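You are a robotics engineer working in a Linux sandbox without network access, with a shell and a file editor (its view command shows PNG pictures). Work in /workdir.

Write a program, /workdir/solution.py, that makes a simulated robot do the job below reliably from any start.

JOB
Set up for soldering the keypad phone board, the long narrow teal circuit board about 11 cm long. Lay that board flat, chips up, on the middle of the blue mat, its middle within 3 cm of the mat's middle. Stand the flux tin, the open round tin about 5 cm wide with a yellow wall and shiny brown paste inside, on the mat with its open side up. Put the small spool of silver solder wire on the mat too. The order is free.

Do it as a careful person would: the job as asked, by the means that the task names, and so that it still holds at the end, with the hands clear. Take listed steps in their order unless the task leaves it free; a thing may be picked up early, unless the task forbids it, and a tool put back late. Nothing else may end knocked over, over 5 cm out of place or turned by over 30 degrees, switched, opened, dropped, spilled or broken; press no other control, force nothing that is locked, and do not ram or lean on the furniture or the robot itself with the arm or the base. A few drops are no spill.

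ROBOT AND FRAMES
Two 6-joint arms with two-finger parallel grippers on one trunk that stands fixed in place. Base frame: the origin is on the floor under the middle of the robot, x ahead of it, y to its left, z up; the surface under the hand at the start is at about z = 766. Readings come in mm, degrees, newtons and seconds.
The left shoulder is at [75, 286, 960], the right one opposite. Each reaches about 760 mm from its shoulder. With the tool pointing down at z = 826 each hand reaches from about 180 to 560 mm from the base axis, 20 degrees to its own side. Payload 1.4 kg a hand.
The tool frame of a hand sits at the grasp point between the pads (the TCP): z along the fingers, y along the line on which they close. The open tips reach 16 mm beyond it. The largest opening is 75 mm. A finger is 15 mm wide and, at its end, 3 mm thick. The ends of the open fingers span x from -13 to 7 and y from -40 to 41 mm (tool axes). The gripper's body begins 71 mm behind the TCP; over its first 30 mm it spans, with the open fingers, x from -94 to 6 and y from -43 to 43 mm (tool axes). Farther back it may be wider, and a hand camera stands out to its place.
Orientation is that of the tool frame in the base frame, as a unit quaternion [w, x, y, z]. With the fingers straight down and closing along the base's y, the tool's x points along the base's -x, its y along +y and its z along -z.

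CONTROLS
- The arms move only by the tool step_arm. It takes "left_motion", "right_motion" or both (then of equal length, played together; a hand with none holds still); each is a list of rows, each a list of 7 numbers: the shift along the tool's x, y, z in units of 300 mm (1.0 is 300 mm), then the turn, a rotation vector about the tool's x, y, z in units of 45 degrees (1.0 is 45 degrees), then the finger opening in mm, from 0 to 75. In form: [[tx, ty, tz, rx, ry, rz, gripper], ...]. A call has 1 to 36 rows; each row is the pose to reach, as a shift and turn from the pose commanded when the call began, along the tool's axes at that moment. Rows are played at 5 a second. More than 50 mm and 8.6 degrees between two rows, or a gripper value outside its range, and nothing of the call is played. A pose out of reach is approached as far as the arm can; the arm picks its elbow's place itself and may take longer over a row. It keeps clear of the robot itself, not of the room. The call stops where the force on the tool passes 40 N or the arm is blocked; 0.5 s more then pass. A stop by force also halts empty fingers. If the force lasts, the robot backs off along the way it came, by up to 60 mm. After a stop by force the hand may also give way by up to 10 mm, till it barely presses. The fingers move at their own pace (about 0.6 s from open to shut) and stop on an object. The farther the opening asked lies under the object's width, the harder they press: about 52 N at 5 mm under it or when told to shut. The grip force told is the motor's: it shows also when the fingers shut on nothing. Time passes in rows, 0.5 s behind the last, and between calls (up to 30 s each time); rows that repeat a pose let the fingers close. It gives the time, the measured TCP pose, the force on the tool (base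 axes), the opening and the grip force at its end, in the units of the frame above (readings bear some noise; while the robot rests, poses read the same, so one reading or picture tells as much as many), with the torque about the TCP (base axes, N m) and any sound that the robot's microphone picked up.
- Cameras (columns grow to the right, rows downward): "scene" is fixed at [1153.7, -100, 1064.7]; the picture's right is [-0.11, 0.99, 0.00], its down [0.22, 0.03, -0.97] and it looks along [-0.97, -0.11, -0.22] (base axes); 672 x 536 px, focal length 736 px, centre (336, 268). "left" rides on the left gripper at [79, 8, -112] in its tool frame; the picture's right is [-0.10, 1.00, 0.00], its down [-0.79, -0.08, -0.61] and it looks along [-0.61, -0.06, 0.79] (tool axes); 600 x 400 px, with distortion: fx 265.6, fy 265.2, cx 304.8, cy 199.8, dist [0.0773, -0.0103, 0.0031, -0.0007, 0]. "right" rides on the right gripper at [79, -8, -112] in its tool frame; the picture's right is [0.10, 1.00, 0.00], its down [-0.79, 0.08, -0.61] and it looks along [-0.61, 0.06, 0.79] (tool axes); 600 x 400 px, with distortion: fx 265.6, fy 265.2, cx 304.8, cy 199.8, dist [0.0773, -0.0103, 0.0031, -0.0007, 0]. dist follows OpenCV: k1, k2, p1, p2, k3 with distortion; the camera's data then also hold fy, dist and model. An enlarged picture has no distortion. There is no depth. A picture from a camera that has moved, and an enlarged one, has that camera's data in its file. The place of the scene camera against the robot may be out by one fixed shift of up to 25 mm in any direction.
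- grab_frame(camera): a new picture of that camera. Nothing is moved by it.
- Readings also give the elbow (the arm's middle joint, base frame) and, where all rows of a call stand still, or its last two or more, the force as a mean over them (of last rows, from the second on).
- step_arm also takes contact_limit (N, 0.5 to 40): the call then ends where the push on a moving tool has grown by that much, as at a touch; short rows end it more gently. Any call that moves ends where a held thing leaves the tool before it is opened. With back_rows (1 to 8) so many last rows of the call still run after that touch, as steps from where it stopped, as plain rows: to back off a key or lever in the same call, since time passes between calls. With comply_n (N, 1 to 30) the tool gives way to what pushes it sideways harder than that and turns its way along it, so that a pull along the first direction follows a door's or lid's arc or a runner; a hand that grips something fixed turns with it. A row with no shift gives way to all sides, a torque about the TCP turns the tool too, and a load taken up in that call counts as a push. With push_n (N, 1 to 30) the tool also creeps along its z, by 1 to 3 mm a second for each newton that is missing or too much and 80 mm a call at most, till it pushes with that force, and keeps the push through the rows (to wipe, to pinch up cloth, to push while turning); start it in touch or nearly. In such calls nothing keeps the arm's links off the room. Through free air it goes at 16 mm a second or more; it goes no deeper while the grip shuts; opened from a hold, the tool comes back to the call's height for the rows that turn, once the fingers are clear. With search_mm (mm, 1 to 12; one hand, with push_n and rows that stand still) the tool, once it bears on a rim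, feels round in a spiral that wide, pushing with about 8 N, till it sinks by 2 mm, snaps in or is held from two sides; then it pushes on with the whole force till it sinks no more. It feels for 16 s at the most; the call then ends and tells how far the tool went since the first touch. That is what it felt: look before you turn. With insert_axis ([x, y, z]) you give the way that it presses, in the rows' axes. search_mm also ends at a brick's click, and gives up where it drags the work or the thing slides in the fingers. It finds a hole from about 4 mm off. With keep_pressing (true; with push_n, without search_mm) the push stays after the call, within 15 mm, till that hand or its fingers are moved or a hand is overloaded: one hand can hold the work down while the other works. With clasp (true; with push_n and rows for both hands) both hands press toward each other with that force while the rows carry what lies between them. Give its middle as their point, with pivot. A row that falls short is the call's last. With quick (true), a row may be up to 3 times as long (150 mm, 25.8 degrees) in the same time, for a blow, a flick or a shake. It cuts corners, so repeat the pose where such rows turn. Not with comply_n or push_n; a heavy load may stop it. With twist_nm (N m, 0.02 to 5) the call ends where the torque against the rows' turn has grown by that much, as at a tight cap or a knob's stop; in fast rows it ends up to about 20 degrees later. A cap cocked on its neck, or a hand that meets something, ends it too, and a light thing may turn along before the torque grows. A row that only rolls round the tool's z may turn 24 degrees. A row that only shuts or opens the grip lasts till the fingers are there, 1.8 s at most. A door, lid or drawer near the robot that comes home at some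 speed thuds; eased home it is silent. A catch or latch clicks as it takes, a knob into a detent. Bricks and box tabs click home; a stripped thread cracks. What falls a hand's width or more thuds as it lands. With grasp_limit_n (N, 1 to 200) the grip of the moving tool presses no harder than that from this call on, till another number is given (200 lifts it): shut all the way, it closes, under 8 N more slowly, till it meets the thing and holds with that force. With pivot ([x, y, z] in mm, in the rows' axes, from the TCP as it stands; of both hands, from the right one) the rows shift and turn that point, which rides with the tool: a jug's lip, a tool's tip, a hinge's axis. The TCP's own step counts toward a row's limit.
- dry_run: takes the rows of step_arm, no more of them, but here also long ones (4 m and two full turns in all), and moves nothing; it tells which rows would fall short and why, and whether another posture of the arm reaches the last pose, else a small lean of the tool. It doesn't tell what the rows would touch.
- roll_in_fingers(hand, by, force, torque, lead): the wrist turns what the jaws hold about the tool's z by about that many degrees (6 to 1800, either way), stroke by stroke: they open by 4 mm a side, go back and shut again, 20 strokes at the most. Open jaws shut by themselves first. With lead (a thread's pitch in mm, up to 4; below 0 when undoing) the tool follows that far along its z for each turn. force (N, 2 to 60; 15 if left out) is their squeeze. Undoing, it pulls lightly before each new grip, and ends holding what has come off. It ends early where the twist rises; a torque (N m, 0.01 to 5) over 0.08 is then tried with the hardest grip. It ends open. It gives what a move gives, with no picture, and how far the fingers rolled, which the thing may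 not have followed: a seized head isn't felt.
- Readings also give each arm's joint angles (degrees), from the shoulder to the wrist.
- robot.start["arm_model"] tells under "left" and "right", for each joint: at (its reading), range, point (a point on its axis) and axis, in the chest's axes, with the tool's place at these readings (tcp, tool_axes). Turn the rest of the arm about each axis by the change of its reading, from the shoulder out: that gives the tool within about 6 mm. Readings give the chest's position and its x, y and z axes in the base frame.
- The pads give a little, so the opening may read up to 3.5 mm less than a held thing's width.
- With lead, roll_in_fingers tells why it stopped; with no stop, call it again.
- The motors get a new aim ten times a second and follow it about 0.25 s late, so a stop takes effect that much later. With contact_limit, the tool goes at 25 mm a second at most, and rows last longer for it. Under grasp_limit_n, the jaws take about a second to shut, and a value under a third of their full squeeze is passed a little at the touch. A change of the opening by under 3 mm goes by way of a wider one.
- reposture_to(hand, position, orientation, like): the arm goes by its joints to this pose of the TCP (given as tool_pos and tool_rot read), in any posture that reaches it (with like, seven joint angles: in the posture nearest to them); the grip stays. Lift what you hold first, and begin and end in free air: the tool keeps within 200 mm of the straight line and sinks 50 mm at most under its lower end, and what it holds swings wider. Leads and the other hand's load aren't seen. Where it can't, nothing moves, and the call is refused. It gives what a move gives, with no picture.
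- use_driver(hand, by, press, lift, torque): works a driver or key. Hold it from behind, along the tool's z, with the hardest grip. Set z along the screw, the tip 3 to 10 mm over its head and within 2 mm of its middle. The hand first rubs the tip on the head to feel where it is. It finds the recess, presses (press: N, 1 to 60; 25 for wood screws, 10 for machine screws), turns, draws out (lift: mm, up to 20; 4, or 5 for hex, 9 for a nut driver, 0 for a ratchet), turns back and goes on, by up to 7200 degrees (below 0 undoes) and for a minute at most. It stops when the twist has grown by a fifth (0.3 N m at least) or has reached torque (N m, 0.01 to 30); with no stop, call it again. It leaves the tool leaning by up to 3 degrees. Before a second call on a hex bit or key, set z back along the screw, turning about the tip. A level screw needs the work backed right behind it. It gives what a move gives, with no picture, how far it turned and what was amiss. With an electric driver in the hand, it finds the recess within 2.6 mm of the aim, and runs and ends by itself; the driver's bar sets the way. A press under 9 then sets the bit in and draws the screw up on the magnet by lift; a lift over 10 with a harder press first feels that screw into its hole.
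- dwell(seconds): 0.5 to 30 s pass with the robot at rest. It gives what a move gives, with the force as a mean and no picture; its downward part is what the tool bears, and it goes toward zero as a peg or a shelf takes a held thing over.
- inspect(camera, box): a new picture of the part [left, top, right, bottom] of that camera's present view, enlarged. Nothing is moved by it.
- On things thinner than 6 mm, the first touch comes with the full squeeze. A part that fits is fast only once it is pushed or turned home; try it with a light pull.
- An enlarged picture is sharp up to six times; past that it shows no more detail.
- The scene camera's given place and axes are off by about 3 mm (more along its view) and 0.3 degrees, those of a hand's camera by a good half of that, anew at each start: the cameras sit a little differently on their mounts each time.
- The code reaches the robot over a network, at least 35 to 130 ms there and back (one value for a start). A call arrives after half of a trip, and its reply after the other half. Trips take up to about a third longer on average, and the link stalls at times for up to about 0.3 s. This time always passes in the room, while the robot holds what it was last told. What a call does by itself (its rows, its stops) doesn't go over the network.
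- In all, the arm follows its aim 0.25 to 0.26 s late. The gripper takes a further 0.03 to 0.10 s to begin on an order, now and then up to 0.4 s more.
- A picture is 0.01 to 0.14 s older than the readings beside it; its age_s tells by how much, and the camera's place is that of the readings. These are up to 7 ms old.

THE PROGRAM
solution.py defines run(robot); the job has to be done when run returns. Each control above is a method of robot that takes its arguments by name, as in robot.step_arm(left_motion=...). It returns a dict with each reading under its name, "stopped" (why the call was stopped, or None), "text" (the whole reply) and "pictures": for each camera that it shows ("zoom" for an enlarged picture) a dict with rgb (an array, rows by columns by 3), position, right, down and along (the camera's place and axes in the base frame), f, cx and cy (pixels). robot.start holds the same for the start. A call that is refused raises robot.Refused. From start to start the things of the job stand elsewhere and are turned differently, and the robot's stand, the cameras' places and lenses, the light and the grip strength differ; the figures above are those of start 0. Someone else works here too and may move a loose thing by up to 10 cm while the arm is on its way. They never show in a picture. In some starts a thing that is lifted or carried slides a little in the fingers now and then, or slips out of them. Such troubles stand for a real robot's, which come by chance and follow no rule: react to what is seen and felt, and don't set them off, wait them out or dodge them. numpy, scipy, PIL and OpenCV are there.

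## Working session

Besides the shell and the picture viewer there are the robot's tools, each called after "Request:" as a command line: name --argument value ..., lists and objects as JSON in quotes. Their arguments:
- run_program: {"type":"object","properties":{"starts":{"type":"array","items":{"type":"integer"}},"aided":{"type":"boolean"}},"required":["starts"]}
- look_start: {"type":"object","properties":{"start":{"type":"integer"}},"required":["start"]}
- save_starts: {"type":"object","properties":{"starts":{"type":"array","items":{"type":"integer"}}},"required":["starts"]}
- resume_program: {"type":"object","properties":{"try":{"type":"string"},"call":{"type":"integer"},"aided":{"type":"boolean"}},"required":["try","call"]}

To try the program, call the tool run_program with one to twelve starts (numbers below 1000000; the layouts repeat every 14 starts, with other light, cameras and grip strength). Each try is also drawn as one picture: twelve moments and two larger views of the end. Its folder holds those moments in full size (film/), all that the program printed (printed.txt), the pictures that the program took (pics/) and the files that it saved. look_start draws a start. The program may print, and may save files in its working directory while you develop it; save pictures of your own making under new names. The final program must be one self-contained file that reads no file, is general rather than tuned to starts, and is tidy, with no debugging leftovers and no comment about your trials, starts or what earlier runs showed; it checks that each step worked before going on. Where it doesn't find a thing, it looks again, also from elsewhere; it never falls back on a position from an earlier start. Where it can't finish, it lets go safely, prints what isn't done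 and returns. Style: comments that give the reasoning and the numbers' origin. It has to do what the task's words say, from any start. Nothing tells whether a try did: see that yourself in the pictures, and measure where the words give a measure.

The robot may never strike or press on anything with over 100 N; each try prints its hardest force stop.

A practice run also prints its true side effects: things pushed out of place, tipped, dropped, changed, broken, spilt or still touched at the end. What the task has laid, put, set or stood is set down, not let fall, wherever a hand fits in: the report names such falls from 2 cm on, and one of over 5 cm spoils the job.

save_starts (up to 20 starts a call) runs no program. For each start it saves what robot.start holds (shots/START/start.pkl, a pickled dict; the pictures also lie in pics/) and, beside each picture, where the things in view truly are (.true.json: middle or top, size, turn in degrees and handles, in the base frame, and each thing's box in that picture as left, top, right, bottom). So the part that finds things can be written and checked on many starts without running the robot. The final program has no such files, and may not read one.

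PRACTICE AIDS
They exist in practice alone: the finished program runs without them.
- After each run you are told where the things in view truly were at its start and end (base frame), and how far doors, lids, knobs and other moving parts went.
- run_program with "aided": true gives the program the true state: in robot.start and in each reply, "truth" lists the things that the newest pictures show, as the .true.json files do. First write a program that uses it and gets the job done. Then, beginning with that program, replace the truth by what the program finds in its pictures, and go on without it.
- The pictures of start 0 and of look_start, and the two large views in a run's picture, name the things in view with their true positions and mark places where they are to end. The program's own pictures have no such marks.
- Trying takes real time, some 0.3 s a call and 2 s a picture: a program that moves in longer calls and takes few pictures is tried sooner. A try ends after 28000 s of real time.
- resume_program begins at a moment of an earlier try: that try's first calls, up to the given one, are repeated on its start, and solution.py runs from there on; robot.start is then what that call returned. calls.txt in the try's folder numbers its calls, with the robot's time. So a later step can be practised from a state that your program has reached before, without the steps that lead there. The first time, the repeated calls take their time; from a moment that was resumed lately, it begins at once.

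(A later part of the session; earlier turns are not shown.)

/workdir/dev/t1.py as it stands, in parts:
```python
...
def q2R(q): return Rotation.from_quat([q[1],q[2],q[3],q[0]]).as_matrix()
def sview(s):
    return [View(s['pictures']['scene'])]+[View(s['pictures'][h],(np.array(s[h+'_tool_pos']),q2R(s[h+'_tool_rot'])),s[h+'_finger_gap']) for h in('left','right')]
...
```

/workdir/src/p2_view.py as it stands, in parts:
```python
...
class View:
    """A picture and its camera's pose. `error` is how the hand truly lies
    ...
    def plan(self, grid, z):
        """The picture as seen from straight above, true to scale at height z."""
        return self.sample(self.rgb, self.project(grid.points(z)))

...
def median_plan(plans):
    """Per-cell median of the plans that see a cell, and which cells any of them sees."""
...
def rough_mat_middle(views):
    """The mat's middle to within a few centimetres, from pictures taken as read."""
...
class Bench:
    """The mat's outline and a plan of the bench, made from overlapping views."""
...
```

```bash
cd /workdir; cat src/p1_head.py src/p2_view.py
```

```text
"""Set up for soldering: the keypad phone board on the middle of the blue mat,
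the flux tin and the solder spool on the mat beside it.

The arm's readings are a few millimetres and degrees off, so they serve only as
a first guess. The hand camera surveys the bench from several places, the views
are aligned on the mat's own texture, and every later picture is placed on that
map, which tells where the hand really is. The things are found by fitting
their outlines to the pictures. After every move the bench is surveyed anew, and
whatever is not yet (or no longer) in its place is moved next.

Units are mm, degrees and newtons. Positions are in the map's frame, which is
the base frame to within a few millimetres.
"""
from collections import namedtuple

import cv2
import numpy as np
from scipy.ndimage import map_coordinates, maximum_filter
from scipy.optimize import least_squares
from scipy.spatial.transform import Rotation

SHEET_Z = 766.0             # the white sheet under the mat: the given surface height
MAT_Z = SHEET_Z + 4.0       # the mat is 4 mm thick
MAT_SIZE = (282.0, 336.0)   # the smallest rectangle round the mat, which is not quite square-cut
UP = np.array([0.0, 0.0, 1.0])


class Trouble(Exception):
    """A step did not work; the message says what was seen or felt."""


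# ------------------------------------------------------------------ geometry

def turn(vector):
    """Rotation matrix of a rotation vector in degrees."""
    return cv2.Rodrigues(np.radians(np.asarray(vector, float)))[0]


def turn_of(matrix):
    """Rotation vector, in degrees, of a rotation matrix."""
    return Rotation.from_matrix(matrix).as_rotvec(degrees=True)


def attitude(yaw, lean):
    """Tool axes with the closing line level, the hand facing `yaw` and the
    fingers pointing `lean` degrees forward of straight down."""
    return turn([0, 0, yaw]) @ turn([0, -lean, 0]) @ np.diag([-1.0, 1.0, -1.0])


def wrap(angle, period=360.0):
    return (angle + period / 2) % period - period / 2


def box(xs, ys, zs):
    return np.array([(x, y, z) for x in xs for y in ys for z in zs], float)


def blur(image, sigma):
    return cv2.GaussianBlur(image.astype(np.float32), (0, 0), sigma)


def morph(mask, operation, size):
    disc = cv2.getStructuringElement(cv2.MORPH_ELLIPSE, (size, size))
    return cv2.morphologyEx(mask.astype(np.uint8), operation, disc) > 0


def distance_to(mask):
    return cv2.distanceTransform((~mask).astype(np.uint8), cv2.DIST_L2, 5)


class Grid:
    """A raster over the bench; rows run along x and columns along y."""

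    def __init__(self, low, high, step=1.0):
        self.low, self.step = np.array(low, float), step
        self.shape = tuple(np.ceil((np.array(high) - self.low) / step).astype(int))
        self.xy = self.low + step * np.moveaxis(np.indices(self.shape), 0, -1)

    def points(self, z):
        return np.dstack([self.xy, np.broadcast_to(z, self.shape)])

    def to_xy(self, pixels):
        return self.low + self.step * np.asarray(pixels, float)[..., ::-1]

    def to_pixels(self, points):
        return ((np.asarray(points, float)[..., :2] - self.low) / self.step)[..., ::-1]

    def read(self, raster, points, outside=0.0):
        cells = np.rint(self.to_pixels(points)).astype(int)
        column, row = cells[..., 0], cells[..., 1]
        inside = (row >= 0) & (row < self.shape[0]) & (column >= 0) & (column < self.shape[1])
        return np.where(inside, raster[row * inside, column * inside], outside)

    def fill(self, points):
        """Mask of the convex hull of the points."""
        mask = np.zeros(self.shape, np.uint8)
        cv2.fillConvexPoly(mask, cv2.convexHull(np.rint(self.to_pixels(points)).astype(np.int32)), 1)
        return mask > 0


# ------------------------------------------------------------------ pictures

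def camera_axes(picture):
    axes = np.array([picture["right"], picture["down"], picture["along"]], float).T
    return Rotation.from_matrix(axes).as_matrix()


def edge_field(image):
    """Edge direction as (cos, sin) of its doubled angle, so that light-to-dark and
    dark-to-light count alike and plain clutter averages to zero. It saturates
    at a contrast of about 5 % a pixel, which makes it blind to the lighting."""
    level = np.log(blur(image, 0.7) + 12)
    gx = cv2.Sobel(level, cv2.CV_32F, 1, 0, scale=1 / 8)
    gy = cv2.Sobel(level, cv2.CV_32F, 0, 1, scale=1 / 8)
    xx, yy, xy = (gx * gx).mean(2), (gy * gy).mean(2), (gx * gy).mean(2)
    return np.dstack([yy - xx, -2 * xy]) / (xx + yy + 0.05 ** 2)[..., None]


def doubled(direction):
    """(cos, sin) of the doubled angle of 2-D directions."""
    x, y = direction[..., 0], direction[..., 1]
    return np.stack([x * x - y * y, 2 * x * y], -1) / (x * x + y * y + 1e-9)[..., None]


class View:
    """A picture and its camera's pose. `error` is how the hand truly lies
    against its reading: a shift, then a turn about the TCP."""

    def __init__(self, picture, tool=None, gap=0.0):
        self.rgb = np.ascontiguousarray(picture["rgb"])
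        self.focal = np.array([picture["f"], picture.get("fy", picture["f"])])
        self.centre = np.array([picture["cx"], picture["cy"]])
        self.dist = picture.get("dist", np.zeros(5))
        self.read_eye, self.read_axes = np.array(picture["position"], float), camera_axes(picture)
        self.pivot = self.read_eye if tool is None else tool[0]
        self.set_error(np.zeros(6))
        self.clear = np.full(self.rgb.shape[:2], 255, np.uint8)
        if tool is not None:
            self.mask_gripper(tool, gap)
        self.fields = {0.0: edge_field(self.rgb)}

    def smoothed(self, sigma):
        """The picture's edge field, blurred so that it attracts from farther off."""
        if sigma not in self.fields:
            self.fields[sigma] = blur(self.fields[0.0], sigma)
        return self.fields[sigma]

    def mask_gripper(self, tool, gap):
        """Marks the pixels that the two fingers and the gripper's body cover."""
        finger = np.vstack([box((8, -6), (-1, 4), (17,)), box((-52,), (-1, 22), (-32,)),
                            box((11,), (30,), (-45,)), box((11, -90), (-1, 30), (-58,))])
        parts = [(finger + [0, gap / 2, 0]) * [1, side, 1] for side in (-1, 1)]
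        for part in parts + [box((11, -94), (-45, 45), (-52, -90))]:
            pixels = self.project(tool[0] + part @ tool[1].T).astype(np.int32)
            cv2.fillConvexPoly(self.clear, cv2.convexHull(pixels), 0)

    def pose_with(self, error):
        twist = turn(error[3:])
        return self.pivot + error[:3] + twist @ (self.read_eye - self.pivot), twist @ self.read_axes

    def set_error(self, error):
        self.error = np.array(error, float)
        self.eye, self.axes = self.pose_with(self.error)

    def project(self, points):
        local = (points - self.eye) @ self.axes
        # Far outside the picture the lens model folds back; clipping keeps such points outside.
        x, y = np.moveaxis(np.clip(local[..., :2] / np.maximum(local[..., 2:], 1.0), -1.6, 1.6), -1, 0)
        k1, k2, p1, p2 = self.dist[:4]
        r2 = x * x + y * y
        radial = 1 + k1 * r2 + k2 * r2 * r2
        bent = np.stack([x * radial + 2 * p1 * x * y + p2 * (r2 + 2 * x * x),
                         y * radial + p1 * (r2 + 2 * y * y) + 2 * p2 * x * y], -1)
        return bent * self.focal + self.centre

    def sample(self, image, pixels):
        """The image's values at a 2-D array of pixels, and which of them are in clear view."""
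        pixels = pixels.astype(np.float32)
        return (cv2.remap(image, pixels, None, cv2.INTER_LINEAR),
                cv2.remap(self.clear, pixels, None, cv2.INTER_LINEAR) == 255)

    def plan(self, grid, z):
        """The picture as seen from straight above, true to scale at height z."""
        return self.sample(self.rgb, self.project(grid.points(z)))

    def rays(self, points):
        return (points - self.eye) @ self.axes

    def hits(self, rays, error, z):
        """Where the rays would meet the heights z if the hand had this error."""
        eye, axes = self.pose_with(error)
        along = rays @ axes.T
        return eye[:2] + along[:, :2] * ((z - eye[2]) / along[:, 2])[:, None]


def white_of(image, seen):
    """The white sheet's colour, scaled to green = 1. The sheet is the only large
    surface round the mat that is bright in all three channels."""
    pixels = image[seen].astype(np.float32)
    pixels = pixels[pixels.max(1) < 250]
    dullest = pixels.min(1)
    white = np.median(pixels[dullest >= np.percentile(dullest, 92)], axis=0)
    return white / white[1]


def colours(image, white):
    """Green level, red / green and blue / green after white balance."""
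    red, green, blue = np.moveaxis(image / white + 1, -1, 0)
    return green, red / green, blue / green


def mat_blue(image, white):
    """Clean mat measures red / green 0.4 and blue / green 1.0 to 1.35; the blue
    tools round it lie at 1.45 and more."""
    _, red, blue = colours(image, white)
    return (red < 0.62) & (blue > 0.95) & (blue < 1.42)


def largest_part(mask):
    count, labels, stats, _ = cv2.connectedComponentsWithStats(mask.astype(np.uint8))
    if count < 2:
        raise Trouble("no blue mat is in view")
    return labels == 1 + np.argmax(stats[1:, cv2.CC_STAT_AREA])


def texture(image, seen):
    """Fine detail of a plan, free of shadows and exposure."""
    level, weight = np.log(image[..., 1:].mean(2) + 10), seen.astype(np.float32)
    fine, coarse = (blur(level * weight, s) / (blur(weight, s) + 1e-6) for s in (0.8, 6))
    return (fine - coarse) * weight


def match_patches(first, second, usable, reach):
    """Pixel pairs at which 23 mm patches of two plans agree, sought within `reach`."""
    half = 11
    rim = half + reach
    inner = cv2.blur(usable.astype(np.float32), (2 * half + 1,) * 2) > 0.97
    inner[:rim] = inner[-rim:] = inner[:, :rim] = inner[:, -rim:] = False
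    corners = cv2.goodFeaturesToTrack(first, 160, 0.002, 8, mask=inner.astype(np.uint8), blockSize=13)
    pairs = []
    for u, v in ([] if corners is None else corners[:, 0].astype(int)):
        fit = cv2.matchTemplate(second[v - rim:v + rim + 1, u - rim:u + rim + 1],
                                first[v - half:v + half + 1, u - half:u + half + 1], cv2.TM_CCOEFF_NORMED)
        i, j = np.unravel_index(fit.argmax(), fit.shape)
        best = fit[i, j]
        if best < 0.7 or not (0 < i < 2 * reach and 0 < j < 2 * reach):
            continue
        du, dv = ((after - before) / (2 * (2 * best - before - after) + 1e-9)
                  for before, after in ((fit[i, j - 1], fit[i, j + 1]), (fit[i - 1, j], fit[i + 1, j])))
        # The mat's row of little squares repeats, so the best fit has to be the only one.
        fit[max(i - 3, 0):i + 4, max(j - 3, 0):j + 4] = 0
        if fit.max() < best - 0.05:
            pairs.append((u, v, u + j - reach + du, v + i - reach + dv))
    pairs = np.reshape(pairs, (-1, 4))
    return pairs[:, :2], pairs[:, 2:]


def tempered(misses, tolerance):
    """2-D misses as Cauchy residuals: false matches and raised things lose their pull."""
    size = np.linalg.norm(misses, axis=1, keepdims=True) + 1e-9
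    return (misses / size * np.sqrt(np.log1p((size / tolerance) ** 2))).ravel()


def median_plan(plans):
    """Per-cell median of the plans that see a cell, and which cells any of them sees."""
    stack = np.sort([np.where(seen[..., None], image, np.inf) for image, seen in plans], axis=0)
    count = np.sum([seen for _, seen in plans], axis=0)
    middle = [np.take_along_axis(stack, index[None, ..., None], 0)[0]
              for index in (np.maximum(count - 1, 0) // 2, count // 2)]
    return np.where(count[..., None] > 0, np.mean(middle, axis=0), 0).astype(np.float32), count > 0


# ----------------------------------------------------------- the bench's map

def rough_mat_middle(views):
    """The mat's middle to within a few centimetres, from pictures taken as read."""
    grid = Grid((100, -700), (1000, 700), 4.0)
    blue = np.zeros(grid.shape, bool)
    for view in views:
        image, seen = view.plan(grid, MAT_Z)
        if seen.any():
            blue |= seen & mat_blue(image, white_of(image, seen))
    mat = largest_part(morph(blue, cv2.MORPH_OPEN, 7))
    return np.array(cv2.minAreaRect(grid.xy[mat].astype(np.float32))[0])


class Bench:
    """The mat's outline and a plan of the bench, made from overlapping views."""

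    def __init__(self, views, middle):
        # The things may lie on the mat or up to about 20 cm beside it.
        self.grid = Grid(middle - [260, 290], middle + [260, 370])
        self.white = np.median([white_of(*view.plan(self.grid, MAT_Z)) for view in views], axis=0)
        # Start wide, on all that lies within the mat's half diagonal; end narrow, on bare mat.
        self.floor_z = np.full(self.grid.shape, MAT_Z)
        self.align(views, 24, 3.0, np.linalg.norm(self.grid.xy - middle, axis=-1) < 200)
        self.trace_mat(views)
        for reach, tolerance in ((8, 1.0), (4, 0.3)):
            self.align(views, reach, tolerance)
        self.rescale(views, self.trace_mat(views))
        self.trace_mat(views)
        self.refresh(views)

    def align(self, views, reach, tolerance, area=None):
        """Finds each view's error so that all of them agree on the floor's texture."""
        plans = []
        for view in views:
            image, seen = view.plan(self.grid, self.floor_z)
            usable = self.bare(image, seen) & self.on_mat if area is None else area
            plans.append((texture(image, seen), seen & usable))
        links = []
        for i, (first, usable_i) in enumerate(plans):
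            for j, (second, usable_j) in enumerate(plans[:i]):
                a, b = map(self.floor_points, match_patches(first, second, usable_i & usable_j, reach))
                links.append((i, views[i].rays(a), j, views[j].rays(b), a[:, 2]))
        for k in range(len(views)):
            if sum(len(z) for i, _, j, _, z in links if k in (i, j)) < 20:
                raise Trouble("the views of the mat do not fit together")

        def residuals(flat):
            errors = flat.reshape(-1, 6)
            misses = [views[i].hits(a, errors[i], z) - views[j].hits(b, errors[j], z) for i, a, j, b, z in links]
            # The errors are some mm and degrees, and change by about 2 mm and 1 degree between postures.
            common = errors.mean(0)
            return np.r_[tempered(np.vstack(misses), tolerance), common / [3, 3, 6, 4, 4, 4],
                         ((errors - common) / [2, 2, 2, 1, 1, 1]).ravel()]

        solved = least_squares(residuals, np.ravel([view.error for view in views]), max_nfev=20).x
        for view, error in zip(views, solved.reshape(-1, 6)):
            view.set_error(error)

    def floor_points(self, pixels):
        xy = self.grid.to_xy(pixels)
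        return np.c_[xy, self.floor_at(xy)]

    def floor_at(self, points):
        return self.grid.read(self.floor_z, points, SHEET_Z)

    def trace_mat(self, views):
        """Finds the mat's outline and middle; returns the sides of the rectangle round it."""
        image, seen = median_plan([view.plan(self.grid, MAT_Z) for view in views])
        # Closing joins the pieces that a cable across the mat cuts it into.
        blue = morph(seen & mat_blue(image, self.white), cv2.MORPH_OPEN, 5)
        mat = largest_part(morph(blue, cv2.MORPH_CLOSE, 13))
        points = self.grid.xy[mat].astype(np.float32)
        middle, sides, _ = cv2.minAreaRect(points)
        self.middle, self.on_mat = np.array(middle), self.grid.fill(points)
        self.inset = distance_to(~self.on_mat)
        self.floor_z = np.where(self.on_mat, MAT_Z, SHEET_Z)
        return np.sort(sides)

    def rescale(self, views, sides):
        """The readings fix the map's scale to 2 %; the mat's size does better."""
        ratios = np.array(MAT_SIZE) / sides
        self.ratios = ratios
        if abs(ratios[0] - ratios[1]) > 0.04 or abs(ratios.mean() - 1) > 0.1:
            raise Trouble("the blue patch measures %.0f by %.0f mm, unlike the mat" % tuple(sides))
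        for view in views:
            shift = (ratios.mean() - 1) * (view.eye - [*self.middle, MAT_Z])
            view.set_error(view.error + np.r_[shift, 0, 0, 0])

    def bare(self, image, seen):
        """Where a plan shows bare mat or bare sheet. The mat's stains go down to half
        its brightness and to a greenish grey; cables and brass are redder, the
        iron is darker, and chips and plastic are brighter in red."""
        green, red, blue = colours(blur(image, 0.7), self.white)
        clean = seen & self.on_mat & mat_blue(image, self.white)
        green = green / np.median(green[clean if clean.sum() > 500 else seen])
        mat = (green > 0.34) & (red < 0.98) & (red * green < 0.85) & (blue > 0.84) & (blue < 1.45)
        sheet = (green > 0.55) & (np.abs(red - 1) < 0.13) & (np.abs(blue - 1) < 0.13)
        # Along the mat's edge the two blend.
        border = (self.inset < 4) & (distance_to(self.on_mat) < 4) & (green > 0.34) & (red < 1.1) & (blue > 0.87)
        return seen & (np.where(self.on_mat, mat, sheet) | border)

    def refresh(self, views):
        """Takes these views as the bench's present state."""
        self.views = views
        image, seen = median_plan([view.plan(self.grid, self.floor_z) for view in views])
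        self.texture, self.usable = texture(image, seen), self.bare(image, seen)

    def locate(self, view, guess):
        """Places a new view on the map. Where too little of the floor's texture is
        in view it keeps the guessed error, and says so by returning False."""
        view.set_error(guess)
        for reach, tolerance in ((14, 1.5), (4, 0.4)):
            image, seen = view.plan(self.grid, self.floor_z)
            usable = self.usable & self.bare(image, seen)
            mapped, shown = map(self.floor_points, match_patches(self.texture, texture(image, seen), usable, reach))
            rays = view.rays(shown)

            def misses(error):
                return view.hits(rays, error, mapped[:, 2]) - mapped[:, :2]

            def residuals(error):
                return np.r_[tempered(misses(error), tolerance), (error - guess) / [3, 3, 2, 1, 1, 1]]

            view.set_error(least_squares(residuals, view.error, max_nfev=30).x)
        agreeing = np.linalg.norm(misses(view.error), axis=1) < 0.8
        view.stat = (int(agreeing.sum()), len(agreeing))
        if agreeing.sum() < max(10, 0.5 * len(agreeing)):
            view.set_error(guess)
            return False
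        return True


# -------------------------------------------------------------- free space

class Clutter:
    """How much room there is round a point, for all things but one.

    A point is empty if the cameras see bare floor through it. That carves the
    clutter out at a few heights, always on the large side."""
    LEVELS = np.array([1.5, 8.0, 16.0, 26.0, 36.0])      # over the floor
    TALLEST = 45.0      # nothing on or next to the mat is taller than the multimeter's 37 mm

    def __init__(self, bench, poses, without):
        self.bench, grid = bench, bench.grid
        bare, covered = np.zeros((2, len(self.LEVELS), *grid.shape))
        in_view = np.zeros(grid.shape, bool)
        for view in bench.views:
            image, seen = view.plan(grid, bench.floor_z)
            in_view |= seen
            # The job's things are known exactly, so what they hide is left out of the vote.
            for thing, pose in poses.items():
                shadow = view.hits(view.rays(thing.solid(pose)), view.error, pose[2])
                seen = seen & ~morph(grid.fill(shadow), cv2.MORPH_DILATE, 7)
            floor = bench.bare(image, seen)
            votes = np.dstack([floor, seen & ~floor]).astype(np.uint8)
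            for k, level in enumerate(self.LEVELS):
                through = view.eye[:2] + (grid.xy - view.eye[:2]) / (1 - level / (view.eye[2] - MAT_Z))
                seen_through = cv2.remap(votes, grid.to_pixels(through).astype(np.float32), None, cv2.INTER_NEAREST)
                bare[k] += seen_through[..., 0]
                covered[k] += seen_through[..., 1]
        self.room, self.masks = [], []
        below = np.ones(grid.shape, bool)
        for k, level in enumerate(self.LEVELS):
            # Thin things blur away in the farther views, so near the floor a minority is believed.
            taken = covered[k] > (0.5 if k == 0 else 2.0) * bare[k]
            below &= morph(taken, cv2.MORPH_CLOSE, 9) | ~in_view
            mask = below.copy()
            for thing, pose in poses.items():
                if thing is not without and level < thing.height + 1:
                    mask |= grid.fill(thing.solid(pose))
            self.masks.append(mask)
            self.room.append(distance_to(mask))

    def clearance(self, points):
        """The least sideways room that a set of points (last axis but one) has."""
        heights = points[..., 2] - self.bench.floor_at(points)
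        level = np.clip(np.searchsorted(self.LEVELS, heights, side="right") - 1, 0, None)
        room = np.full(heights.shape, 99.0)
        for k, raster in enumerate(self.room):
            chosen = (level == k) & (heights < self.TALLEST)
            room[chosen] = self.bench.grid.read(raster, points[chosen])
        return room.min(-1)
```

```bash
cd /workdir; cat src/p3_things.py; cat dev/kin.py; cat dev/t1.py
```

```text
# ---------------------------------------------------------------- the things

def placed(local, poses):
    """Points of a thing's own frame at each pose (x, y, z of its underside, yaw)."""
    poses = np.asarray(poses, float)
    cos, sin = np.cos(np.radians(poses[..., 3:])), np.sin(np.radians(poses[..., 3:]))
    x, y, z = np.moveaxis(np.asarray(local, float), -1, 0)
    return np.stack([poses[..., :1] + cos * x - sin * y, poses[..., 1:2] + sin * x + cos * y,
                     poses[..., 2:3] + z], -1)


def line_edges(corners, z, spacing=3.0):
    """Points along a closed polygon, and the direction of the edge at each."""
    points, directions = [], []
    for start, end in zip(np.array(corners, float), np.roll(corners, -1, axis=0)):
        length = np.linalg.norm(end - start)
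        count = max(1, round(length / spacing))
        for k in range(count):
            points.append([*(start + (end - start) * (k + 0.5) / count), z])
            directions.append([*((end - start) / length), 0])
    return np.array(points), np.array(directions)


def circle_edges(centre, first_axis, second_axis, radius, count):
    angles = np.linspace(0, 2 * np.pi, count, endpoint=False)[:, None]
    return (centre + radius * (np.cos(angles) * first_axis + np.sin(angles) * second_axis),
            np.cos(angles) * second_axis - np.sin(angles) * first_axis)


def joined(edge_sets):
    return tuple(np.vstack(part) for part in zip(*edge_sets))


def rectangle(x0, x1, y0, y1):
    return [(x0, y0), (x1, y0), (x1, y1), (x0, y1)]


def peaks(raster, apart, count):
    cells = np.argwhere(raster == maximum_filter(raster, apart))
    return [tuple(cell) for cell in cells[np.argsort(-raster[tuple(cells.T)])[:count]]]


class Thing:
    """A thing's own frame has its origin under its middle and y along the line on
    which the fingers close. Subclasses give its measures, taken from close
    pictures, and `edges(eye)`: its visible edges for an eye in that frame."""
    period = 360.0      # the turn after which it looks the same; 0 for a round thing

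    def solid(self, pose):
        """Corner points of its body."""
        return placed([(*corner, z) for corner in self.outline for z in (0, self.height)], pose)

    def score(self, views, poses, smooth=0.0):
        """For each pose, how well the pictures' edges follow the thing's: 0 by chance, 1 at best."""
        total, count, wanted = 0.0, 0.0, 0
        for view in views:
            eye = turn([0, 0, -poses[0, 3]]) @ (view.eye - poses[0, :3])
            points, directions = self.edges(eye)
            pixels = view.project(placed(points, poses))
            along = view.project(placed(points + directions, poses)) - pixels
            field, seen = view.sample(view.smoothed(smooth), pixels)
            total = total + ((field * doubled(along)).sum(-1) * seen).sum(-1)
            count, wanted = count + seen.sum(-1), wanted + len(points)
        # A pose that is mostly out of view must not win on a few lucky points.
        return total / np.maximum(count, 0.35 * wanted)

    def refine(self, views, pose, stages):
        """Climbs to the best pose nearby; each stage is (step in mm, step in z, blur in pixels)."""
        pose = np.array(pose, float)
        moves = box((0, -1, 1), (0, -1, 1), (0, -1, 1))
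        lever = np.abs(self.outline).max()
        for step, rise, smooth in stages:
            steps = np.c_[moves[:, :2] * step, np.zeros(27), moves[:, 2] * np.degrees(step / lever) * bool(self.period)]
            if rise:
                # Height shows mostly as size, so it is tried along the line of sight.
                sight = np.mean([view.eye for view in views], axis=0) - pose[:3]
                steps = np.vstack([steps + np.r_[sign * rise * sight / sight[2], 0] for sign in (0, -1, 1)])
            for _ in range(8):
                scores = self.score(views, pose + steps, smooth)
                pose = pose + steps[scores.argmax()]
                if scores.argmax() == 0:
                    break
        return pose, scores.max()

    def candidates(self, bench, count=12):
        """The poses at which its outline from above best fits the survey."""
        grid = Grid(bench.grid.low, bench.grid.xy[-1, -1], 1.5)
        field, weight = 0.0, 0.0
        for view in bench.views:
            image, seen = view.plan(grid, bench.floor_at(grid.xy) + self.plan_height)
            seen = morph(seen, cv2.MORPH_ERODE, 7)
            field, weight = field + edge_field(image) * seen[..., None], weight + seen
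        field = blur(field / np.maximum(weight, 2)[..., None], 1.0)
        points, directions = self.edges(1e4 * UP)
        half = int(np.linalg.norm(points[:, :2], axis=1).max() / grid.step) + 2
        yaws = np.arange(0, self.period, self.yaw_step) if self.period else np.zeros(1)
        best, best_yaw = np.full(grid.shape, -np.inf), np.zeros(grid.shape)
        for yaw in yaws:
            cells = np.rint(placed(points, [0, 0, 0, yaw])[:, :2] / grid.step).astype(int) + half
            kernel = np.zeros((2 * half + 1, 2 * half + 1, 2), np.float32)
            np.add.at(kernel, tuple(cells.T), doubled(placed(directions, [0, 0, 0, yaw])[:, 1::-1]))
            fit = sum(cv2.filter2D(field[..., k], -1, kernel[..., k]) for k in (0, 1))
            best_yaw[fit > best], best = yaw, np.maximum(best, fit)
        return [np.array([*grid.xy[cell], bench.floor_at(grid.xy[cell]), best_yaw[cell]])
                for cell in peaks(best, 9, count)]

    def shades(self, views, pose, white, local):
        """Colours (see `colours`) that the views show at points of the thing."""
        samples = [view.sample(view.rgb, view.project(placed(local, pose))[None]) for view in views]
        return colours(np.vstack([image[seen] for image, seen in samples]), white)

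    def find(self, bench):
        """Its pose in the survey, or None."""
        fits = []
        for pose in self.candidates(bench):
            pose, _ = self.refine(bench.views, pose, [(1.0, 0, 1.0)])
            pose, score = self.refine(bench.views, pose, [(0.5, 0.5, 0.0)])
            fits.append((score, pose, self.coloured_right(bench.views, pose, bench.white), len(fits)))
        self.fits = sorted(fits, key=lambda fit: -fit[0])
        fits = [fit for fit in self.fits if fit[2]]
        return fits[0][1] if fits and fits[0][0] > self.least_score else None


class Board(Thing):
    name = "keypad phone board"
    height, plan_height, width = 3.0, 2.0, 37.0
    outline = np.array([(-50, -10), (-50, 15), (-36, 18.5), (43, 18.5), (50, 12), (50, -10), (44, -18.5), (-45, -18.5)])
    yaw_step, least_score = 4.0, 0.3
    # Its parts: the small can, a black chip, the SIM holder, a white chip, the
    # shield frame, the chip in that frame and the connector.
    parts = [rectangle(-32, -22.3, -20, -11.5), rectangle(-21, -15.5, -10, -2), rectangle(-23, -9, 1, 17),
             rectangle(-11.5, -6.5, -19, -14), [(7, -18.5), (7, 13.5), (26, 13.5), (27.5, 3), (35, 0), (36, -18.5)],
             rectangle(15, 25.5, -12, -2), rectangle(45.5, 50, -10, 11.5)]
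    pattern = joined([line_edges(part, 2.5) for part in parts] + [line_edges(outline, 1.0, 6.0)])

    def edges(self, eye):
        return self.pattern

    def coloured_right(self, views, pose, white):
        # The bare strip across its middle is teal; the other phone board is near black.
        _, red, _ = self.shades(views, pose, white, box((-3, 0, 3), (-10, -5, 0, 5, 10), (1,)))
        return red.size > 0 and np.median(red) < 0.9


class Tin(Thing):
    name = "flux tin"
    height, plan_height, width = 12.0, 12.0, 46.0
    period, least_score = 0.0, 0.3
    rim = circle_edges(height * UP, *np.eye(3)[:2], width / 2, 40)
    outline = rim[0][::2, :2]

    def edges(self, eye):
        points, directions = self.rim
        facing = (points[:, :2] * (eye[:2] - points[:, :2])).sum(1) > 0.15 * self.width / 2 * eye[2]
        return joined([self.rim, (points[facing] - self.height * UP, directions[facing])])

    def coloured_right(self, views, pose, white):
        # The brown paste lacks blue, except under its solder blobs and its gloss.
        _, red, blue = self.shades(views, pose, white, box(range(-14, 15, 4), range(-14, 15, 4), (10,)))
        return red.size > 0 and np.mean((blue < 0.88) & (red > 0.95)) > 0.25


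class Spool(Thing):
    """Lies on its side, its axis along y."""
    name = "solder spool"
    height, plan_height, width = 29.0, 14.5, 39.0
    outline = np.array(rectangle(-14.5, 14.5, -19.5, 19.5))
    period, yaw_step, least_score = 180.0, 12.0, 0.3
    core, bore = 11.5, 4.5      # radii of the wound wire and of the hole through it

    def edges(self, eye):
        across, axis, _ = np.eye(3)
        middle, end = self.height / 2 * UP, self.width / 2
        sight = (eye - middle) / np.linalg.norm(eye - middle)
        side = np.cross(axis, sight) / np.linalg.norm(np.cross(axis, sight))
        along = np.linspace(-14, 14, 10)[:, None] * axis
        sets = [(middle + along + sign * self.core * side, np.tile(axis, (10, 1))) for sign in (-1, 1)]
        for sign in (-1, 1):
            sets.append(circle_edges(middle + sign * (end - 0.9) * axis, across, UP, self.height / 2, 22))
            if sign * sight[1] > 0.3:
                sets.append(circle_edges(middle + sign * end * axis, across, UP, self.bore, 8))
        points, directions = joined(sets)
        # Drop what lies behind the core or the nearer flange.
        way = points[:, None] - middle + np.arange(2, 60, 1.5)[:, None] * sight
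        radius, offset = np.hypot(way[..., 0], way[..., 2]), np.abs(way[..., 1])
        in_flange = (radius < self.height / 2 - 1) & (np.abs(offset - end + 1.2) < 1) & (way[..., 1] * points[:, 1:2] < 0)
        shown = ~(in_flange | ((radius < self.core - 0.7) & (offset < end - 1))).any(1)
        return points[shown], directions[shown]

    def candidates(self, bench, count=16):
        """Its outline changes too much with the view for one template, so small grey
        patches that stand out from the floor are each tried at every yaw."""
        grid = Grid(bench.grid.low, bench.grid.xy[-1, -1], 2.0)
        votes, weight = 0.0, 0.0
        for view in bench.views:
            image, seen = view.plan(grid, bench.floor_at(grid.xy) + self.plan_height)
            green, red, blue = colours(image, bench.white)
            lively = blur(np.linalg.norm(edge_field(image), axis=-1), 2.0)
            grey = (np.abs(red - 1) < 0.25) & (np.abs(blue - 1) < 0.25) & (green > 0.25 * np.median(green[seen]))
            votes, weight = votes + lively * grey * seen, weight + seen
        votes = votes / np.maximum(weight, 2)
        shifts = box(range(-8, 9, 2), range(-8, 9, 2), (0,))
        poses = []
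        for cell in peaks(blur(votes, 4) - blur(votes, 12), 9, count):
            around = shifts + [*grid.xy[cell], bench.floor_at(grid.xy[cell])]
            trials = [np.c_[around, np.full(len(around), yaw)] for yaw in np.arange(0, self.period, self.yaw_step)]
            scores = np.concatenate([self.score(bench.views, trial, 1.0) for trial in trials])
            poses.append(np.vstack(trials)[scores.argmax()])
        return poses

    def coloured_right(self, views, pose, white):
        # Silver: grey, tinged by whatever it mirrors.
        _, red, blue = self.shades(views, pose, white, box((-6, -2, 2, 6), range(-12, 13, 6), (self.height / 2,)))
        return red.size > 0 and abs(np.median(red) - 1) < 0.25 and abs(np.median(blue) - 1) < 0.2


import numpy as np, cv2
from scipy.spatial.transform import Rotation
def turn(v): return cv2.Rodrigues(np.radians(np.asarray(v,float)))[0]
def turn_of(R): return Rotation.from_matrix(R).as_rotvec(degrees=True)
def q2R(q): return Rotation.from_quat([q[1],q[2],q[3],q[0]]).as_matrix()
def attitude(yaw,lean): return turn([0,0,yaw])@turn([0,-lean,0])@np.diag([-1.,1,-1])
class Kin:
    def __init__(s,start,side):
        m=start['arm_model'][side]
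        A=np.array(start['chest axes']).T; o=np.array(start['chest position'])
        s.used=[i for i,a in enumerate(m['axis']) if np.any(a)]
        s.at=np.array(m['at'])[s.used]; s.range=np.array(m['range'])[s.used]
        s.pts=np.array(m['point'])[s.used]@A.T+o; s.axes=np.array(m['axis'])[s.used]@A.T
        s.tcp=A@m['tcp']+o; s.R=A@np.array(m['tool_axes']).T
    def fk(s,q):
        R=np.eye(3); t=np.zeros(3); P=[]; W=[]
        for a,p,d in zip(s.axes,s.pts,q-s.at):
            P.append(R@p+t); W.append(R@a)
            J=turn(a*d); t=t+R@(p-J@p); R=R@J
        return R@s.tcp+t,R@s.R,np.array(P),np.array(W)
    def ik(s,p,R,q=None):
        q=s.at.copy() if q is None else q.copy()
        for _ in range(40):
            p0,R0,P,W=s.fk(q)
            e=np.r_[p-p0,200*cv2.Rodrigues(R@R0.T)[0].ravel()]
            if np.linalg.norm(e)<0.5: return q
            J=np.vstack([np.cross(W,p0-P).T,200*W.T])
            d=np.degrees(np.linalg.solve(J.T@J+25*np.eye(6),J.T@e))
            q=np.clip(q+d*min(1,25/np.abs(d).max()),s.range[:,0],s.range[:,1])
        return None
import pickle,time,sys
exec(''.join(open(f'/workdir/src/{n}.py').read() for n in('p1_head','p2_view','p3_things')))
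np.set_printoptions(precision=1,suppress=True,linewidth=170)
def q2R(q): return Rotation.from_quat([q[1],q[2],q[3],q[0]]).as_matrix()
def sview(s):
    return [View(s['pictures']['scene'])]+[View(s['pictures'][h],(np.array(s[h+'_tool_pos']),q2R(s[h+'_tool_rot'])),s[h+'_finger_gap']) for h in('left','right')]
if __name__=='__main__':
  import json
  for k in range(0):
    s=pickle.load(open(f'/workdir/shots/{k}/start.pkl','rb'))
    T={t['name']:t for t in json.load(open(f'/workdir/shots/{k}/pics/000_scene.true.json'))['things']}
    print((rough_mat_middle(sview(s))-T['soldering mat']['centre'][:2]).round(),end=' ')
  print()
  out=[]
  for s in (0,4,5,7):
    L=pickle.load(open(f'/workdir/runs/003_start{s}/log.pkl','rb'))
    T={t['name']:t for t in L[0][1]['truth']}; M=np.array(T['soldering mat']['centre'][:2])
    V=[View(e[2],(np.array(e[1]['right_tool_pos']),q2R(e[1]['right_tool_rot'])),e[1]['right_finger_gap']) for e in L[1:] if e[0] not in('zoom',)]
    t=time.time(); B=Bench(V[:6],rough_mat_middle(sview(L[0][1]))); print('---',s,round(time.time()-t,1),B.middle-M,B.ratios*100,B.white*100,np.mean([v.error for v in V[:6]],0))
    g=V[5].error
    for v in V[6:]:
        ok=B.locate(v,g); g=v.error
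    P={}
    for th,vs in ((Board(),V[9:11]),(Tin(),V[8:9]),(Spool(),V[6:8])):
        t=time.time(); p=th.find(B)
        print(th.name,round(time.time()-t,1),p,T[th.name]['centre'],T[th.name]['yaw'],' '.join('%.2f%s(%d)'%(f[0],'' if f[2] else 'x',f[3]) for f in th.fits[:5]))
        if p is not None:
          P[th]=p
          for v in vs:
            q,_=th.refine([v],p,[(2,0,3.),(1,0,1.5),(.4,0,0.)]); q2,sc=th.refine([v],q,[(.5,1,1.),(.25,.5,0.)]); print('      close',q-p,round(_,2),q2-p,round(sc,2))
    im,seen=median_plan([v.plan(B.grid,B.floor_z) for v in B.views]); im=im[:,:,::-1].astype('u1').copy()
    t=time.time(); C=Clutter(B,P,list(P)[0]); print(time.time()-t, 'mid-board',B.middle-P[list(P)[0]][:2])
    H=np.sum(C.masks,0); col=cv2.applyColorMap((H*50).astype('u1'),cv2.COLORMAP_AUTUMN); im[H>0]=im[H>0]//2+col[H>0]//2
    cv2.drawContours(im,cv2.findContours(B.on_mat.astype('u1'),0,2)[0],-1,(0,255,0))
    out.append(im)
  cv2.imwrite('/workdir/view/a.png',np.vstack([np.hstack(out[:2]),np.hstack(out[2:])]))
```

```bash
cd /workdir; cat solution.py
```

```text
import numpy as np, cv2
from scipy.spatial.transform import Rotation
def turn(v): return cv2.Rodrigues(np.radians(np.asarray(v,float)))[0]
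def turn_of(R): return Rotation.from_matrix(R).as_rotvec(degrees=True)
def q2R(q): return Rotation.from_quat([q[1],q[2],q[3],q[0]]).as_matrix()
def attitude(yaw,lean): return turn([0,0,yaw])@turn([0,-lean,0])@np.diag([-1.,1,-1])
class Kin:
    def __init__(s,start,side):
        m=start['arm_model'][side]
        A=np.array(start['chest axes']).T; o=np.array(start['chest position'])
        s.used=[i for i,a in enumerate(m['axis']) if np.any(a)]
        s.at=np.array(m['at'])[s.used]; s.range=np.array(m['range'])[s.used]
        s.pts=np.array(m['point'])[s.used]@A.T+o; s.axes=np.array(m['axis'])[s.used]@A.T
        s.tcp=A@m['tcp']+o; s.R=A@np.array(m['tool_axes']).T
    def fk(s,q):
        R=np.eye(3); t=np.zeros(3); P=[]; W=[]
        for a,p,d in zip(s.axes,s.pts,q-s.at):
            P.append(R@p+t); W.append(R@a)
            J=turn(a*d); t=t+R@(p-J@p); R=R@J
        return R@s.tcp+t,R@s.R,np.array(P),np.array(W)
    def ik(s,p,R,q=None):
        q=s.at.copy() if q is None else q.copy()
        for _ in range(40):
            p0,R0,P,W=s.fk(q)
            e=np.r_[p-p0,200*cv2.Rodrigues(R@R0.T)[0].ravel()]
            if np.linalg.norm(e)<0.5: return q
            J=np.vstack([np.cross(W,p0-P).T,200*W.T])
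            d=np.degrees(np.linalg.solve(J.T@J+25*np.eye(6),J.T@e))
            q=np.clip(q+d*min(1,25/np.abs(d).max()),s.range[:,0],s.range[:,1])
        return None
import pickle
LOG=[]
def run(robot):
    s=robot.start
    LOG.append(('start',s))
    T={t['name']:t for t in s['truth']}
    M=np.array(T['soldering mat']['centre'],float)
    K=Kin(s,'right')
    cmd={h:(np.array(s[h+'_tool_pos']),q2R(s[h+'_tool_rot'])) for h in('left','right')}
    last=[s]
    def move(h,p,R,g=75,**kw):
        p0,R0=cmd[h]; p=np.array(p,float)
        d=R0.T@(p-p0); w=turn_of(R0.T@R)
        n=int(max(np.linalg.norm(d)/25,np.linalg.norm(w)/6,1))+1
        rows=[[*(d*k/n/300),*(w*k/n/45),g] for k in range(1,n+1)]
        rows+=[rows[-1]]*2
        r=robot.step_arm(**{h+'_motion':[[float(x) for x in a] for a in rows]},**kw)
        cmd[h]=(p,R)
        print('move',h,p,r['stopped'],[l for l in r['text'].split('\n') if not l.startswith(('left_','right_','chest','right joints','left joints'))])
        print('  err',np.round(np.array(r[h+'_tool_pos'])-p,1),np.round(turn_of(q2R(r[h+'_tool_rot'])@R.T),1),r[h+'_wrist_force'],r[h+'_joint angles'])
        last[0]=r; return r
    def grab(tag):
        r=robot.grab_frame(camera='right'); LOG.append((tag,last[0],r['pictures']['right']))
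    def lean_for(p,yaw):
        for lean in range(0,50,5):
            q=K.ik(np.array(p,float),attitude(yaw,lean))
            if q is not None and q[2]>25 and q[3]<85: return attitude(yaw,lean)
    lp=cmd['left'][0]
    move('left',(lp[0]-20,lp[1],max(lp[2],1000)),attitude(0,0))
    move('left',(190,max(lp[1],120),1005),attitude(0,0))
    move('left',(180,300,1005),attitude(0,0))
    for dx,dy,z,yaw in [(-170,0,1000,0),(-130,-90,970,0),(-10,-70,920,0),(-10,70,910,0),(-130,140,950,20),(-60,190,900,30)]:
        p=(M[0]+dx,M[1]+dy,z)
        move('right',p,lean_for(p,yaw)); grab('survey')
    for n,yaw,h in (('solder spool',90,60),('solder spool',0,50),('flux tin',45,50),('keypad phone board',0,60),('keypad phone board',0,30)):
        c=np.array(T[n]['centre'],float); c[2]+=h
        if n=='solder spool':
            a=np.radians(T[n]['yaw']); c[:2]+=13.5*np.array([np.cos(a),np.sin(a)])
        R=lean_for(c,yaw)
        up=cmd['right'][0].copy(); up[2]=max(up[2],c[2]); 
        move('right',c,R); grab(n)
    p=cmd['right'][0]
    cam=s['pictures']['scene']; d=p+[0,0,25]-cam['position']; z=d@cam['along']
    u=cam['cx']+cam['f']*(d@cam['right'])/z; v=cam['cy']+cam['f']*(d@cam['down'])/z
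    w=cam['f']*90/z
    r=robot.inspect(camera='scene',box=[int(u-w),int(v-w*.8),int(u+w),int(v+w*.8)]); LOG.append(('zoom',last[0],r['pictures']['zoom']))
    move('right',*cmd['right'],g=45); grab('g45')
    move('right',*cmd['right'],g=0); grab('g0')
    r=robot.inspect(camera='scene',box=[int(u-w),int(v-w*.8),int(u+w),int(v+w*.8)]); LOG.append(('zoom',last[0],r['pictures']['zoom']))
    pickle.dump(LOG,open('log.pkl','wb'))
```

View /workdir/start0/pics/000_scene.png

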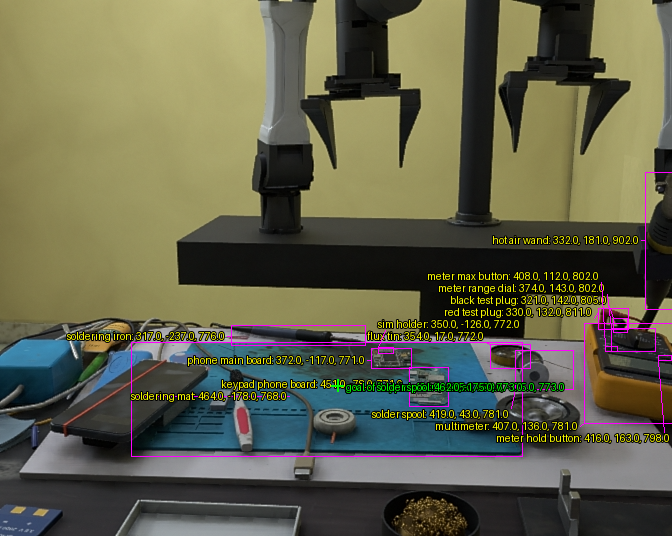

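View /workdir/view/a.png

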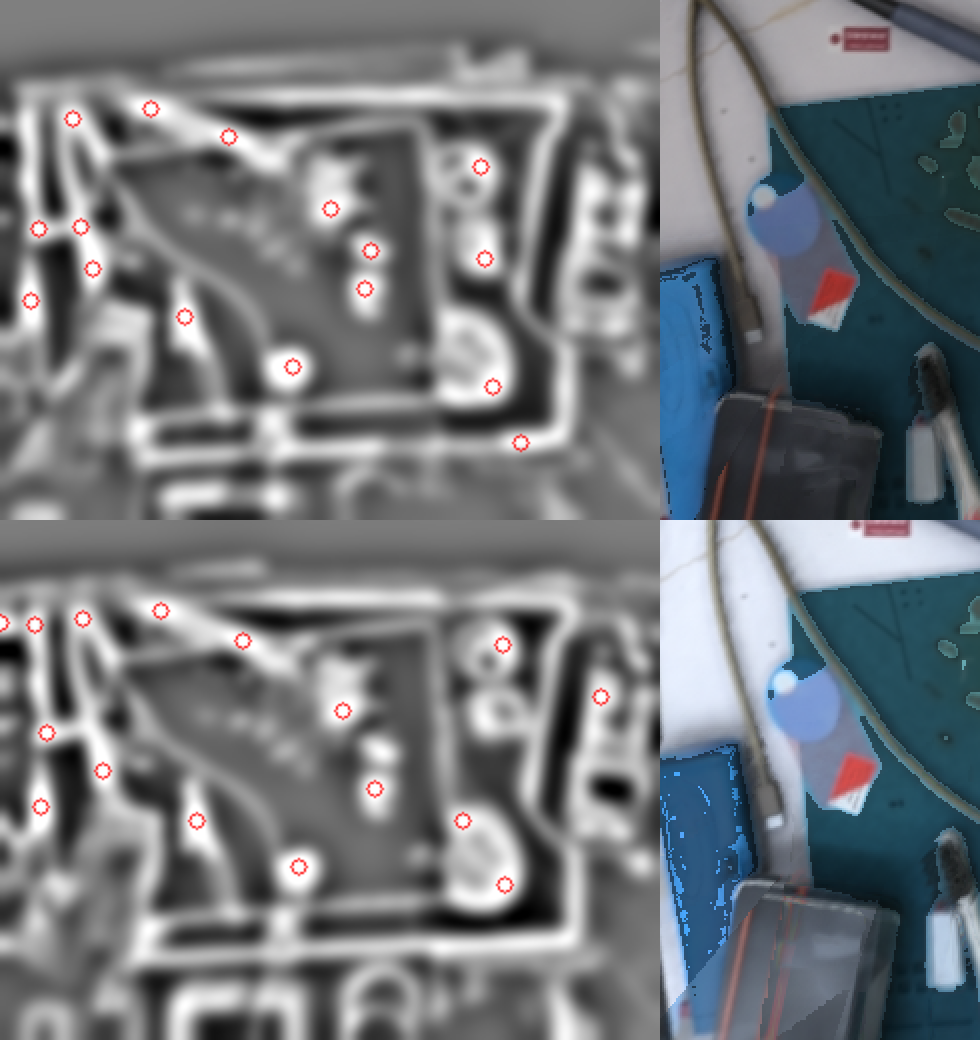

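```bash
cd /workdir; cat dev/t2.py; cat dev/tab.py; ls runs/003_start4 runs/003_start4/pics; cat shots/0/pics/000_scene.true.json | head -c 2500
```

```text
from t1 import *
import os
rows=[]
for s in (0,5):
    L=pickle.load(open(f'/workdir/runs/003_start{s}/log.pkl','rb'))
    V=[View(e[2],(np.array(e[1]['right_tool_pos']),q2R(e[1]['right_tool_rot'])),e[1]['right_finger_gap']) for e in L[1:] if e[0] not in('zoom',)]
    bench=B=Bench(V[:6],rough_mat_middle(sview(L[0][1])))
    grid = Grid(bench.grid.low, bench.grid.xy[-1, -1], 2.0)
    votes, weight,dark = 0.0, 0.0,0.
    for view in bench.views:
        image, seen = view.plan(grid, bench.floor_at(grid.xy) + 14.5)
        green, red, blue = colours(image, bench.white)
        lively = blur(np.linalg.norm(edge_field(image), axis=-1), 2.0)
        grey = (np.abs(red - 1) < 0.25) & (np.abs(blue - 1) < 0.25) & (green > 0.25 * np.median(green[seen]))
        votes, weight = votes + lively * grey * seen, weight + seen
    votes = votes / np.maximum(weight, 2)
    dog=blur(votes, 4) - blur(votes, 12)
    a=cv2.cvtColor(np.clip(128+dog*500,0,255).astype('u1'),cv2.COLOR_GRAY2BGR)
    for c in peaks(dog,9,16): cv2.circle(a,(int(c[1]),int(c[0])),4,(0,0,255))
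    image,seen=median_plan([v.plan(B.grid,770) for v in B.views])
    m=image[:,:,::-1].astype('u1').copy(); m[mat_blue(image,B.white)]//=2
    m=cv2.resize(m[110:370,40:200],None,fx=2,fy=2,interpolation=0)
    rows.append(np.hstack([cv2.resize(a,None,fx=2,fy=2)[:520],m]))
    for v in B.views:
        im,seen=v.plan(B.grid,772); g,r,b=colours(blur(im,.7),B.white); g,r0,b0=colours(im.astype('f4'),B.white)
        i,j=np.int32(B.grid.to_pixels(B.middle)[::-1]); sl=(slice(i-5,i+50),j-35)
        st=(slice(i-130,i-60),slice(j-30,j+20))
        print(seen[sl].all(),'cable b %.2f r %.2f raw b %.2f r %.2f'%(b[sl].min(),r[sl].max(),b0[sl].min(),r0[sl].max()),'stain b',np.percentile(b[st],[0.1,2]).round(3)*100,'r',np.percentile(r[st],[98,99.9])*100)
cv2.imwrite('/workdir/view/a.png',np.vstack(rows))
import json,pickle,sys
import numpy as np
for s in range(20):
    T={}
    for c in ('scene','left','right'):
        for t in json.load(open(f'shots/{s}/pics/000_{c}.true.json'))['things']:
            T[t['name']]=t
    d=pickle.load(open(f'shots/{s}/start.pkl','rb'))
    print('---',s,d['left_tool_pos'],d['right_tool_pos'],d['pictures']['scene']['position'],d['pictures']['scene']['f'],d['pictures']['left']['f'],d['chest position'])
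    for n,t in T.items():
        if 'size' in t and n in ('keypad phone board','soldering mat','flux tin','solder spool','phone main board','soldering iron','multimeter','hot air wand') or n not in ('keypad phone board','soldering mat','flux tin','solder spool','phone main board','soldering iron','multimeter','hot air wand','red test plug','black test plug','sim holder','shield can','meter range dial','meter max button','iron temperature knob','meter hold button'):
            print('   ',n,t['centre'],t.get('size'),t.get('yaw'),t.get('tilt'),t.get('foot_top_z'))
runs/003_start4:
calls.txt
film
film.png
log.pkl
pics
printed.txt
solution.py

runs/003_start4/pics:
000_left.json
000_left.png
000_right.json
000_right.png
000_scene.json
000_scene.png
006_right.json
006_right.png
008_right.json
008_right.png
011_right.json
011_right.png
013_right.json
013_right.png
015_right.json
015_right.png
018_right.json
018_right.png
020_right.json
020_right.png
023_right.json
023_right.png
025_right.json
025_right.png
028_right.json
028_right.png
030_right.json
030_right.png
031_zoom.json
031_zoom.png
033_right.json
033_right.png
035_right.json
035_right.png
037_zoom.json
037_zoom.png
{"time_s": 0.0, "things": [{"name": "keypad phone board", "centre": [451.0, -78.0, 771.0], "size": [38.0, 101.0, 3.0], "yaw": -90.0, "tilt": 0, "foot_top_z": [770.0, 773.0], "box": [409, 367, 448, 406]}, {"name": "soldering mat", "centre": [464.0, -178.0, 768.0], "size": [341.0, 286.0, 4.0], "yaw": -83.0, "tilt": 0, "foot_top_z": [766.0, 770.0], "box": [131, 342, 522, 456]}, {"name": "flux tin", "centre": [354.0, 17.0, 772.0], "size": [46.0, 46.0, 12.0], "yaw": -162.0, "tilt": 0, "foot_top_z": [766.0, 778.0], "box": [490, 344, 530, 368]}, {"name": "solder spool", "centre": [419.0, 43.0, 781.0], "size": [56.0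, 39.0, 29.0], "yaw": -90.0, "tilt": 0, "foot_top_z": [766.0, 795.0], "box": [515, 350, 573, 389]}, {"name": "hot air wand", "centre": [332.0, 181.0, 902.0], "size": [44.0, 260.0, 42.0], "yaw": -96.0, "tilt": 47, "foot_top_z": [792.0, 1013.0], "box": [645, 172, 672, 309]}, {"name": "red test plug", "centre": [330.0, 132.0, 811.0], "size": [30.0, 14.0, 24.0], "yaw": -99.0, "tilt": 5, "foot_top_z": [797.0, 824.0], "box": [598, 308, 628, 329]}, {"name": "black test plug", "centre": [321.0, 142.0, 805.0], "size": [13.0, 30.0, 14.0], "yaw": -99.0, "tilt": 5, "foot_top_z": [797.0, 813.0], "box": [613, 318, 627, 332]}, {"name": "sim holder", "centre": [350.0, -126.0, 772.0], "size": [16.0, 14.0, 2.0], "yaw": -83.0, "tilt": 0, "foot_top_z": [771.0, 773.0], "box": [378, 347, 393, 353]}, {"name": "soldering iron", "centre": [317.0, -237.0, 776.0], "size": [18.0, 191.0, 17.0], "yaw": -23.0, "tilt": 6, "foot_top_z": [761.0, 791.0], "box": [231, 325, 365, 345]}, {"name": "shield can", "centre": [374.0, -134.0, 772.0], "size": [8.0, 8.0, 2.0], "yaw": -83.0, "tilt": 0, "foot_top_z": [771.0, 773.0]}, {"name": "phone main board", "centre": [372.0, -117.0, 771.0], "size": [45.0, 61.0, 3.0], "yaw": -83.0, "tilt": 0, "foot_top_z": [770.0, 772.0], "box": [371, 348, 411, 368]}, {"name": "meter range dial", "centre": [374.0, 143.0, 802.0], "handles": [[374.0, 144.0, 805.0]], "moves": "turns", "axis": [0.0, 0.09, 1.0], "pivot": [374.0, 143.0, 798.0], "now": -0.0, "shut_open": [-120.0, 120.0], "box": [611, 328, 655, 351]}, {"name": "meter max button", "centre": [408.0, 112.0, 802.0], "moves": "slides", "axis": [0.0, -0.09, -1.0], "now": -0.0, "shut_open": [0.0, 2.0], "box": [605, 346, 617, 351]}, {"name": "iron temperature knob", "centre": [301.0, 262.0, 849.0], "handles": [[300.0, 262.0, 849.0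]], "moves": "turns", "axis": [1.0, 0.08, 0.0], "pivot": [310.0, 263.0, 849.0], "now"
```

```bash
cd /workdir/dev; cat > t3.py <<'E'
from t1 import *
out=[]
for s in (4,5):
    L=pickle.load(open(f'/workdir/runs/003_start{s}/log.pkl','rb'))
    V=[View(e[2],(np.array(e[1]['right_tool_pos']),q2R(e[1]['right_tool_rot'])),e[1]['right_finger_gap']) for e in L[1:] if e[0] not in('zoom',)]
    B=Bench(V[:6],rough_mat_middle(sview(L[0][1])))
    im,seen=median_plan([v.plan(B.grid,B.floor_z) for v in B.views]); im=im[:,:,::-1].astype('u1').copy()
    out.append(cv2.resize(im[60:460,80:],None,fx=2,fy=2,interpolation=cv2.INTER_CUBIC))
    if s==4:
        cv2.imwrite('/workdir/view/b.png',np.vstack([np.hstack([v.rgb for v in V[i:i+3]]) for i in (0,3,6,9)])[:,:,::-1])
cv2.imwrite('/workdir/view/a.png',np.vstack(out))
E
python t3.py
```

```text
(no output)
```

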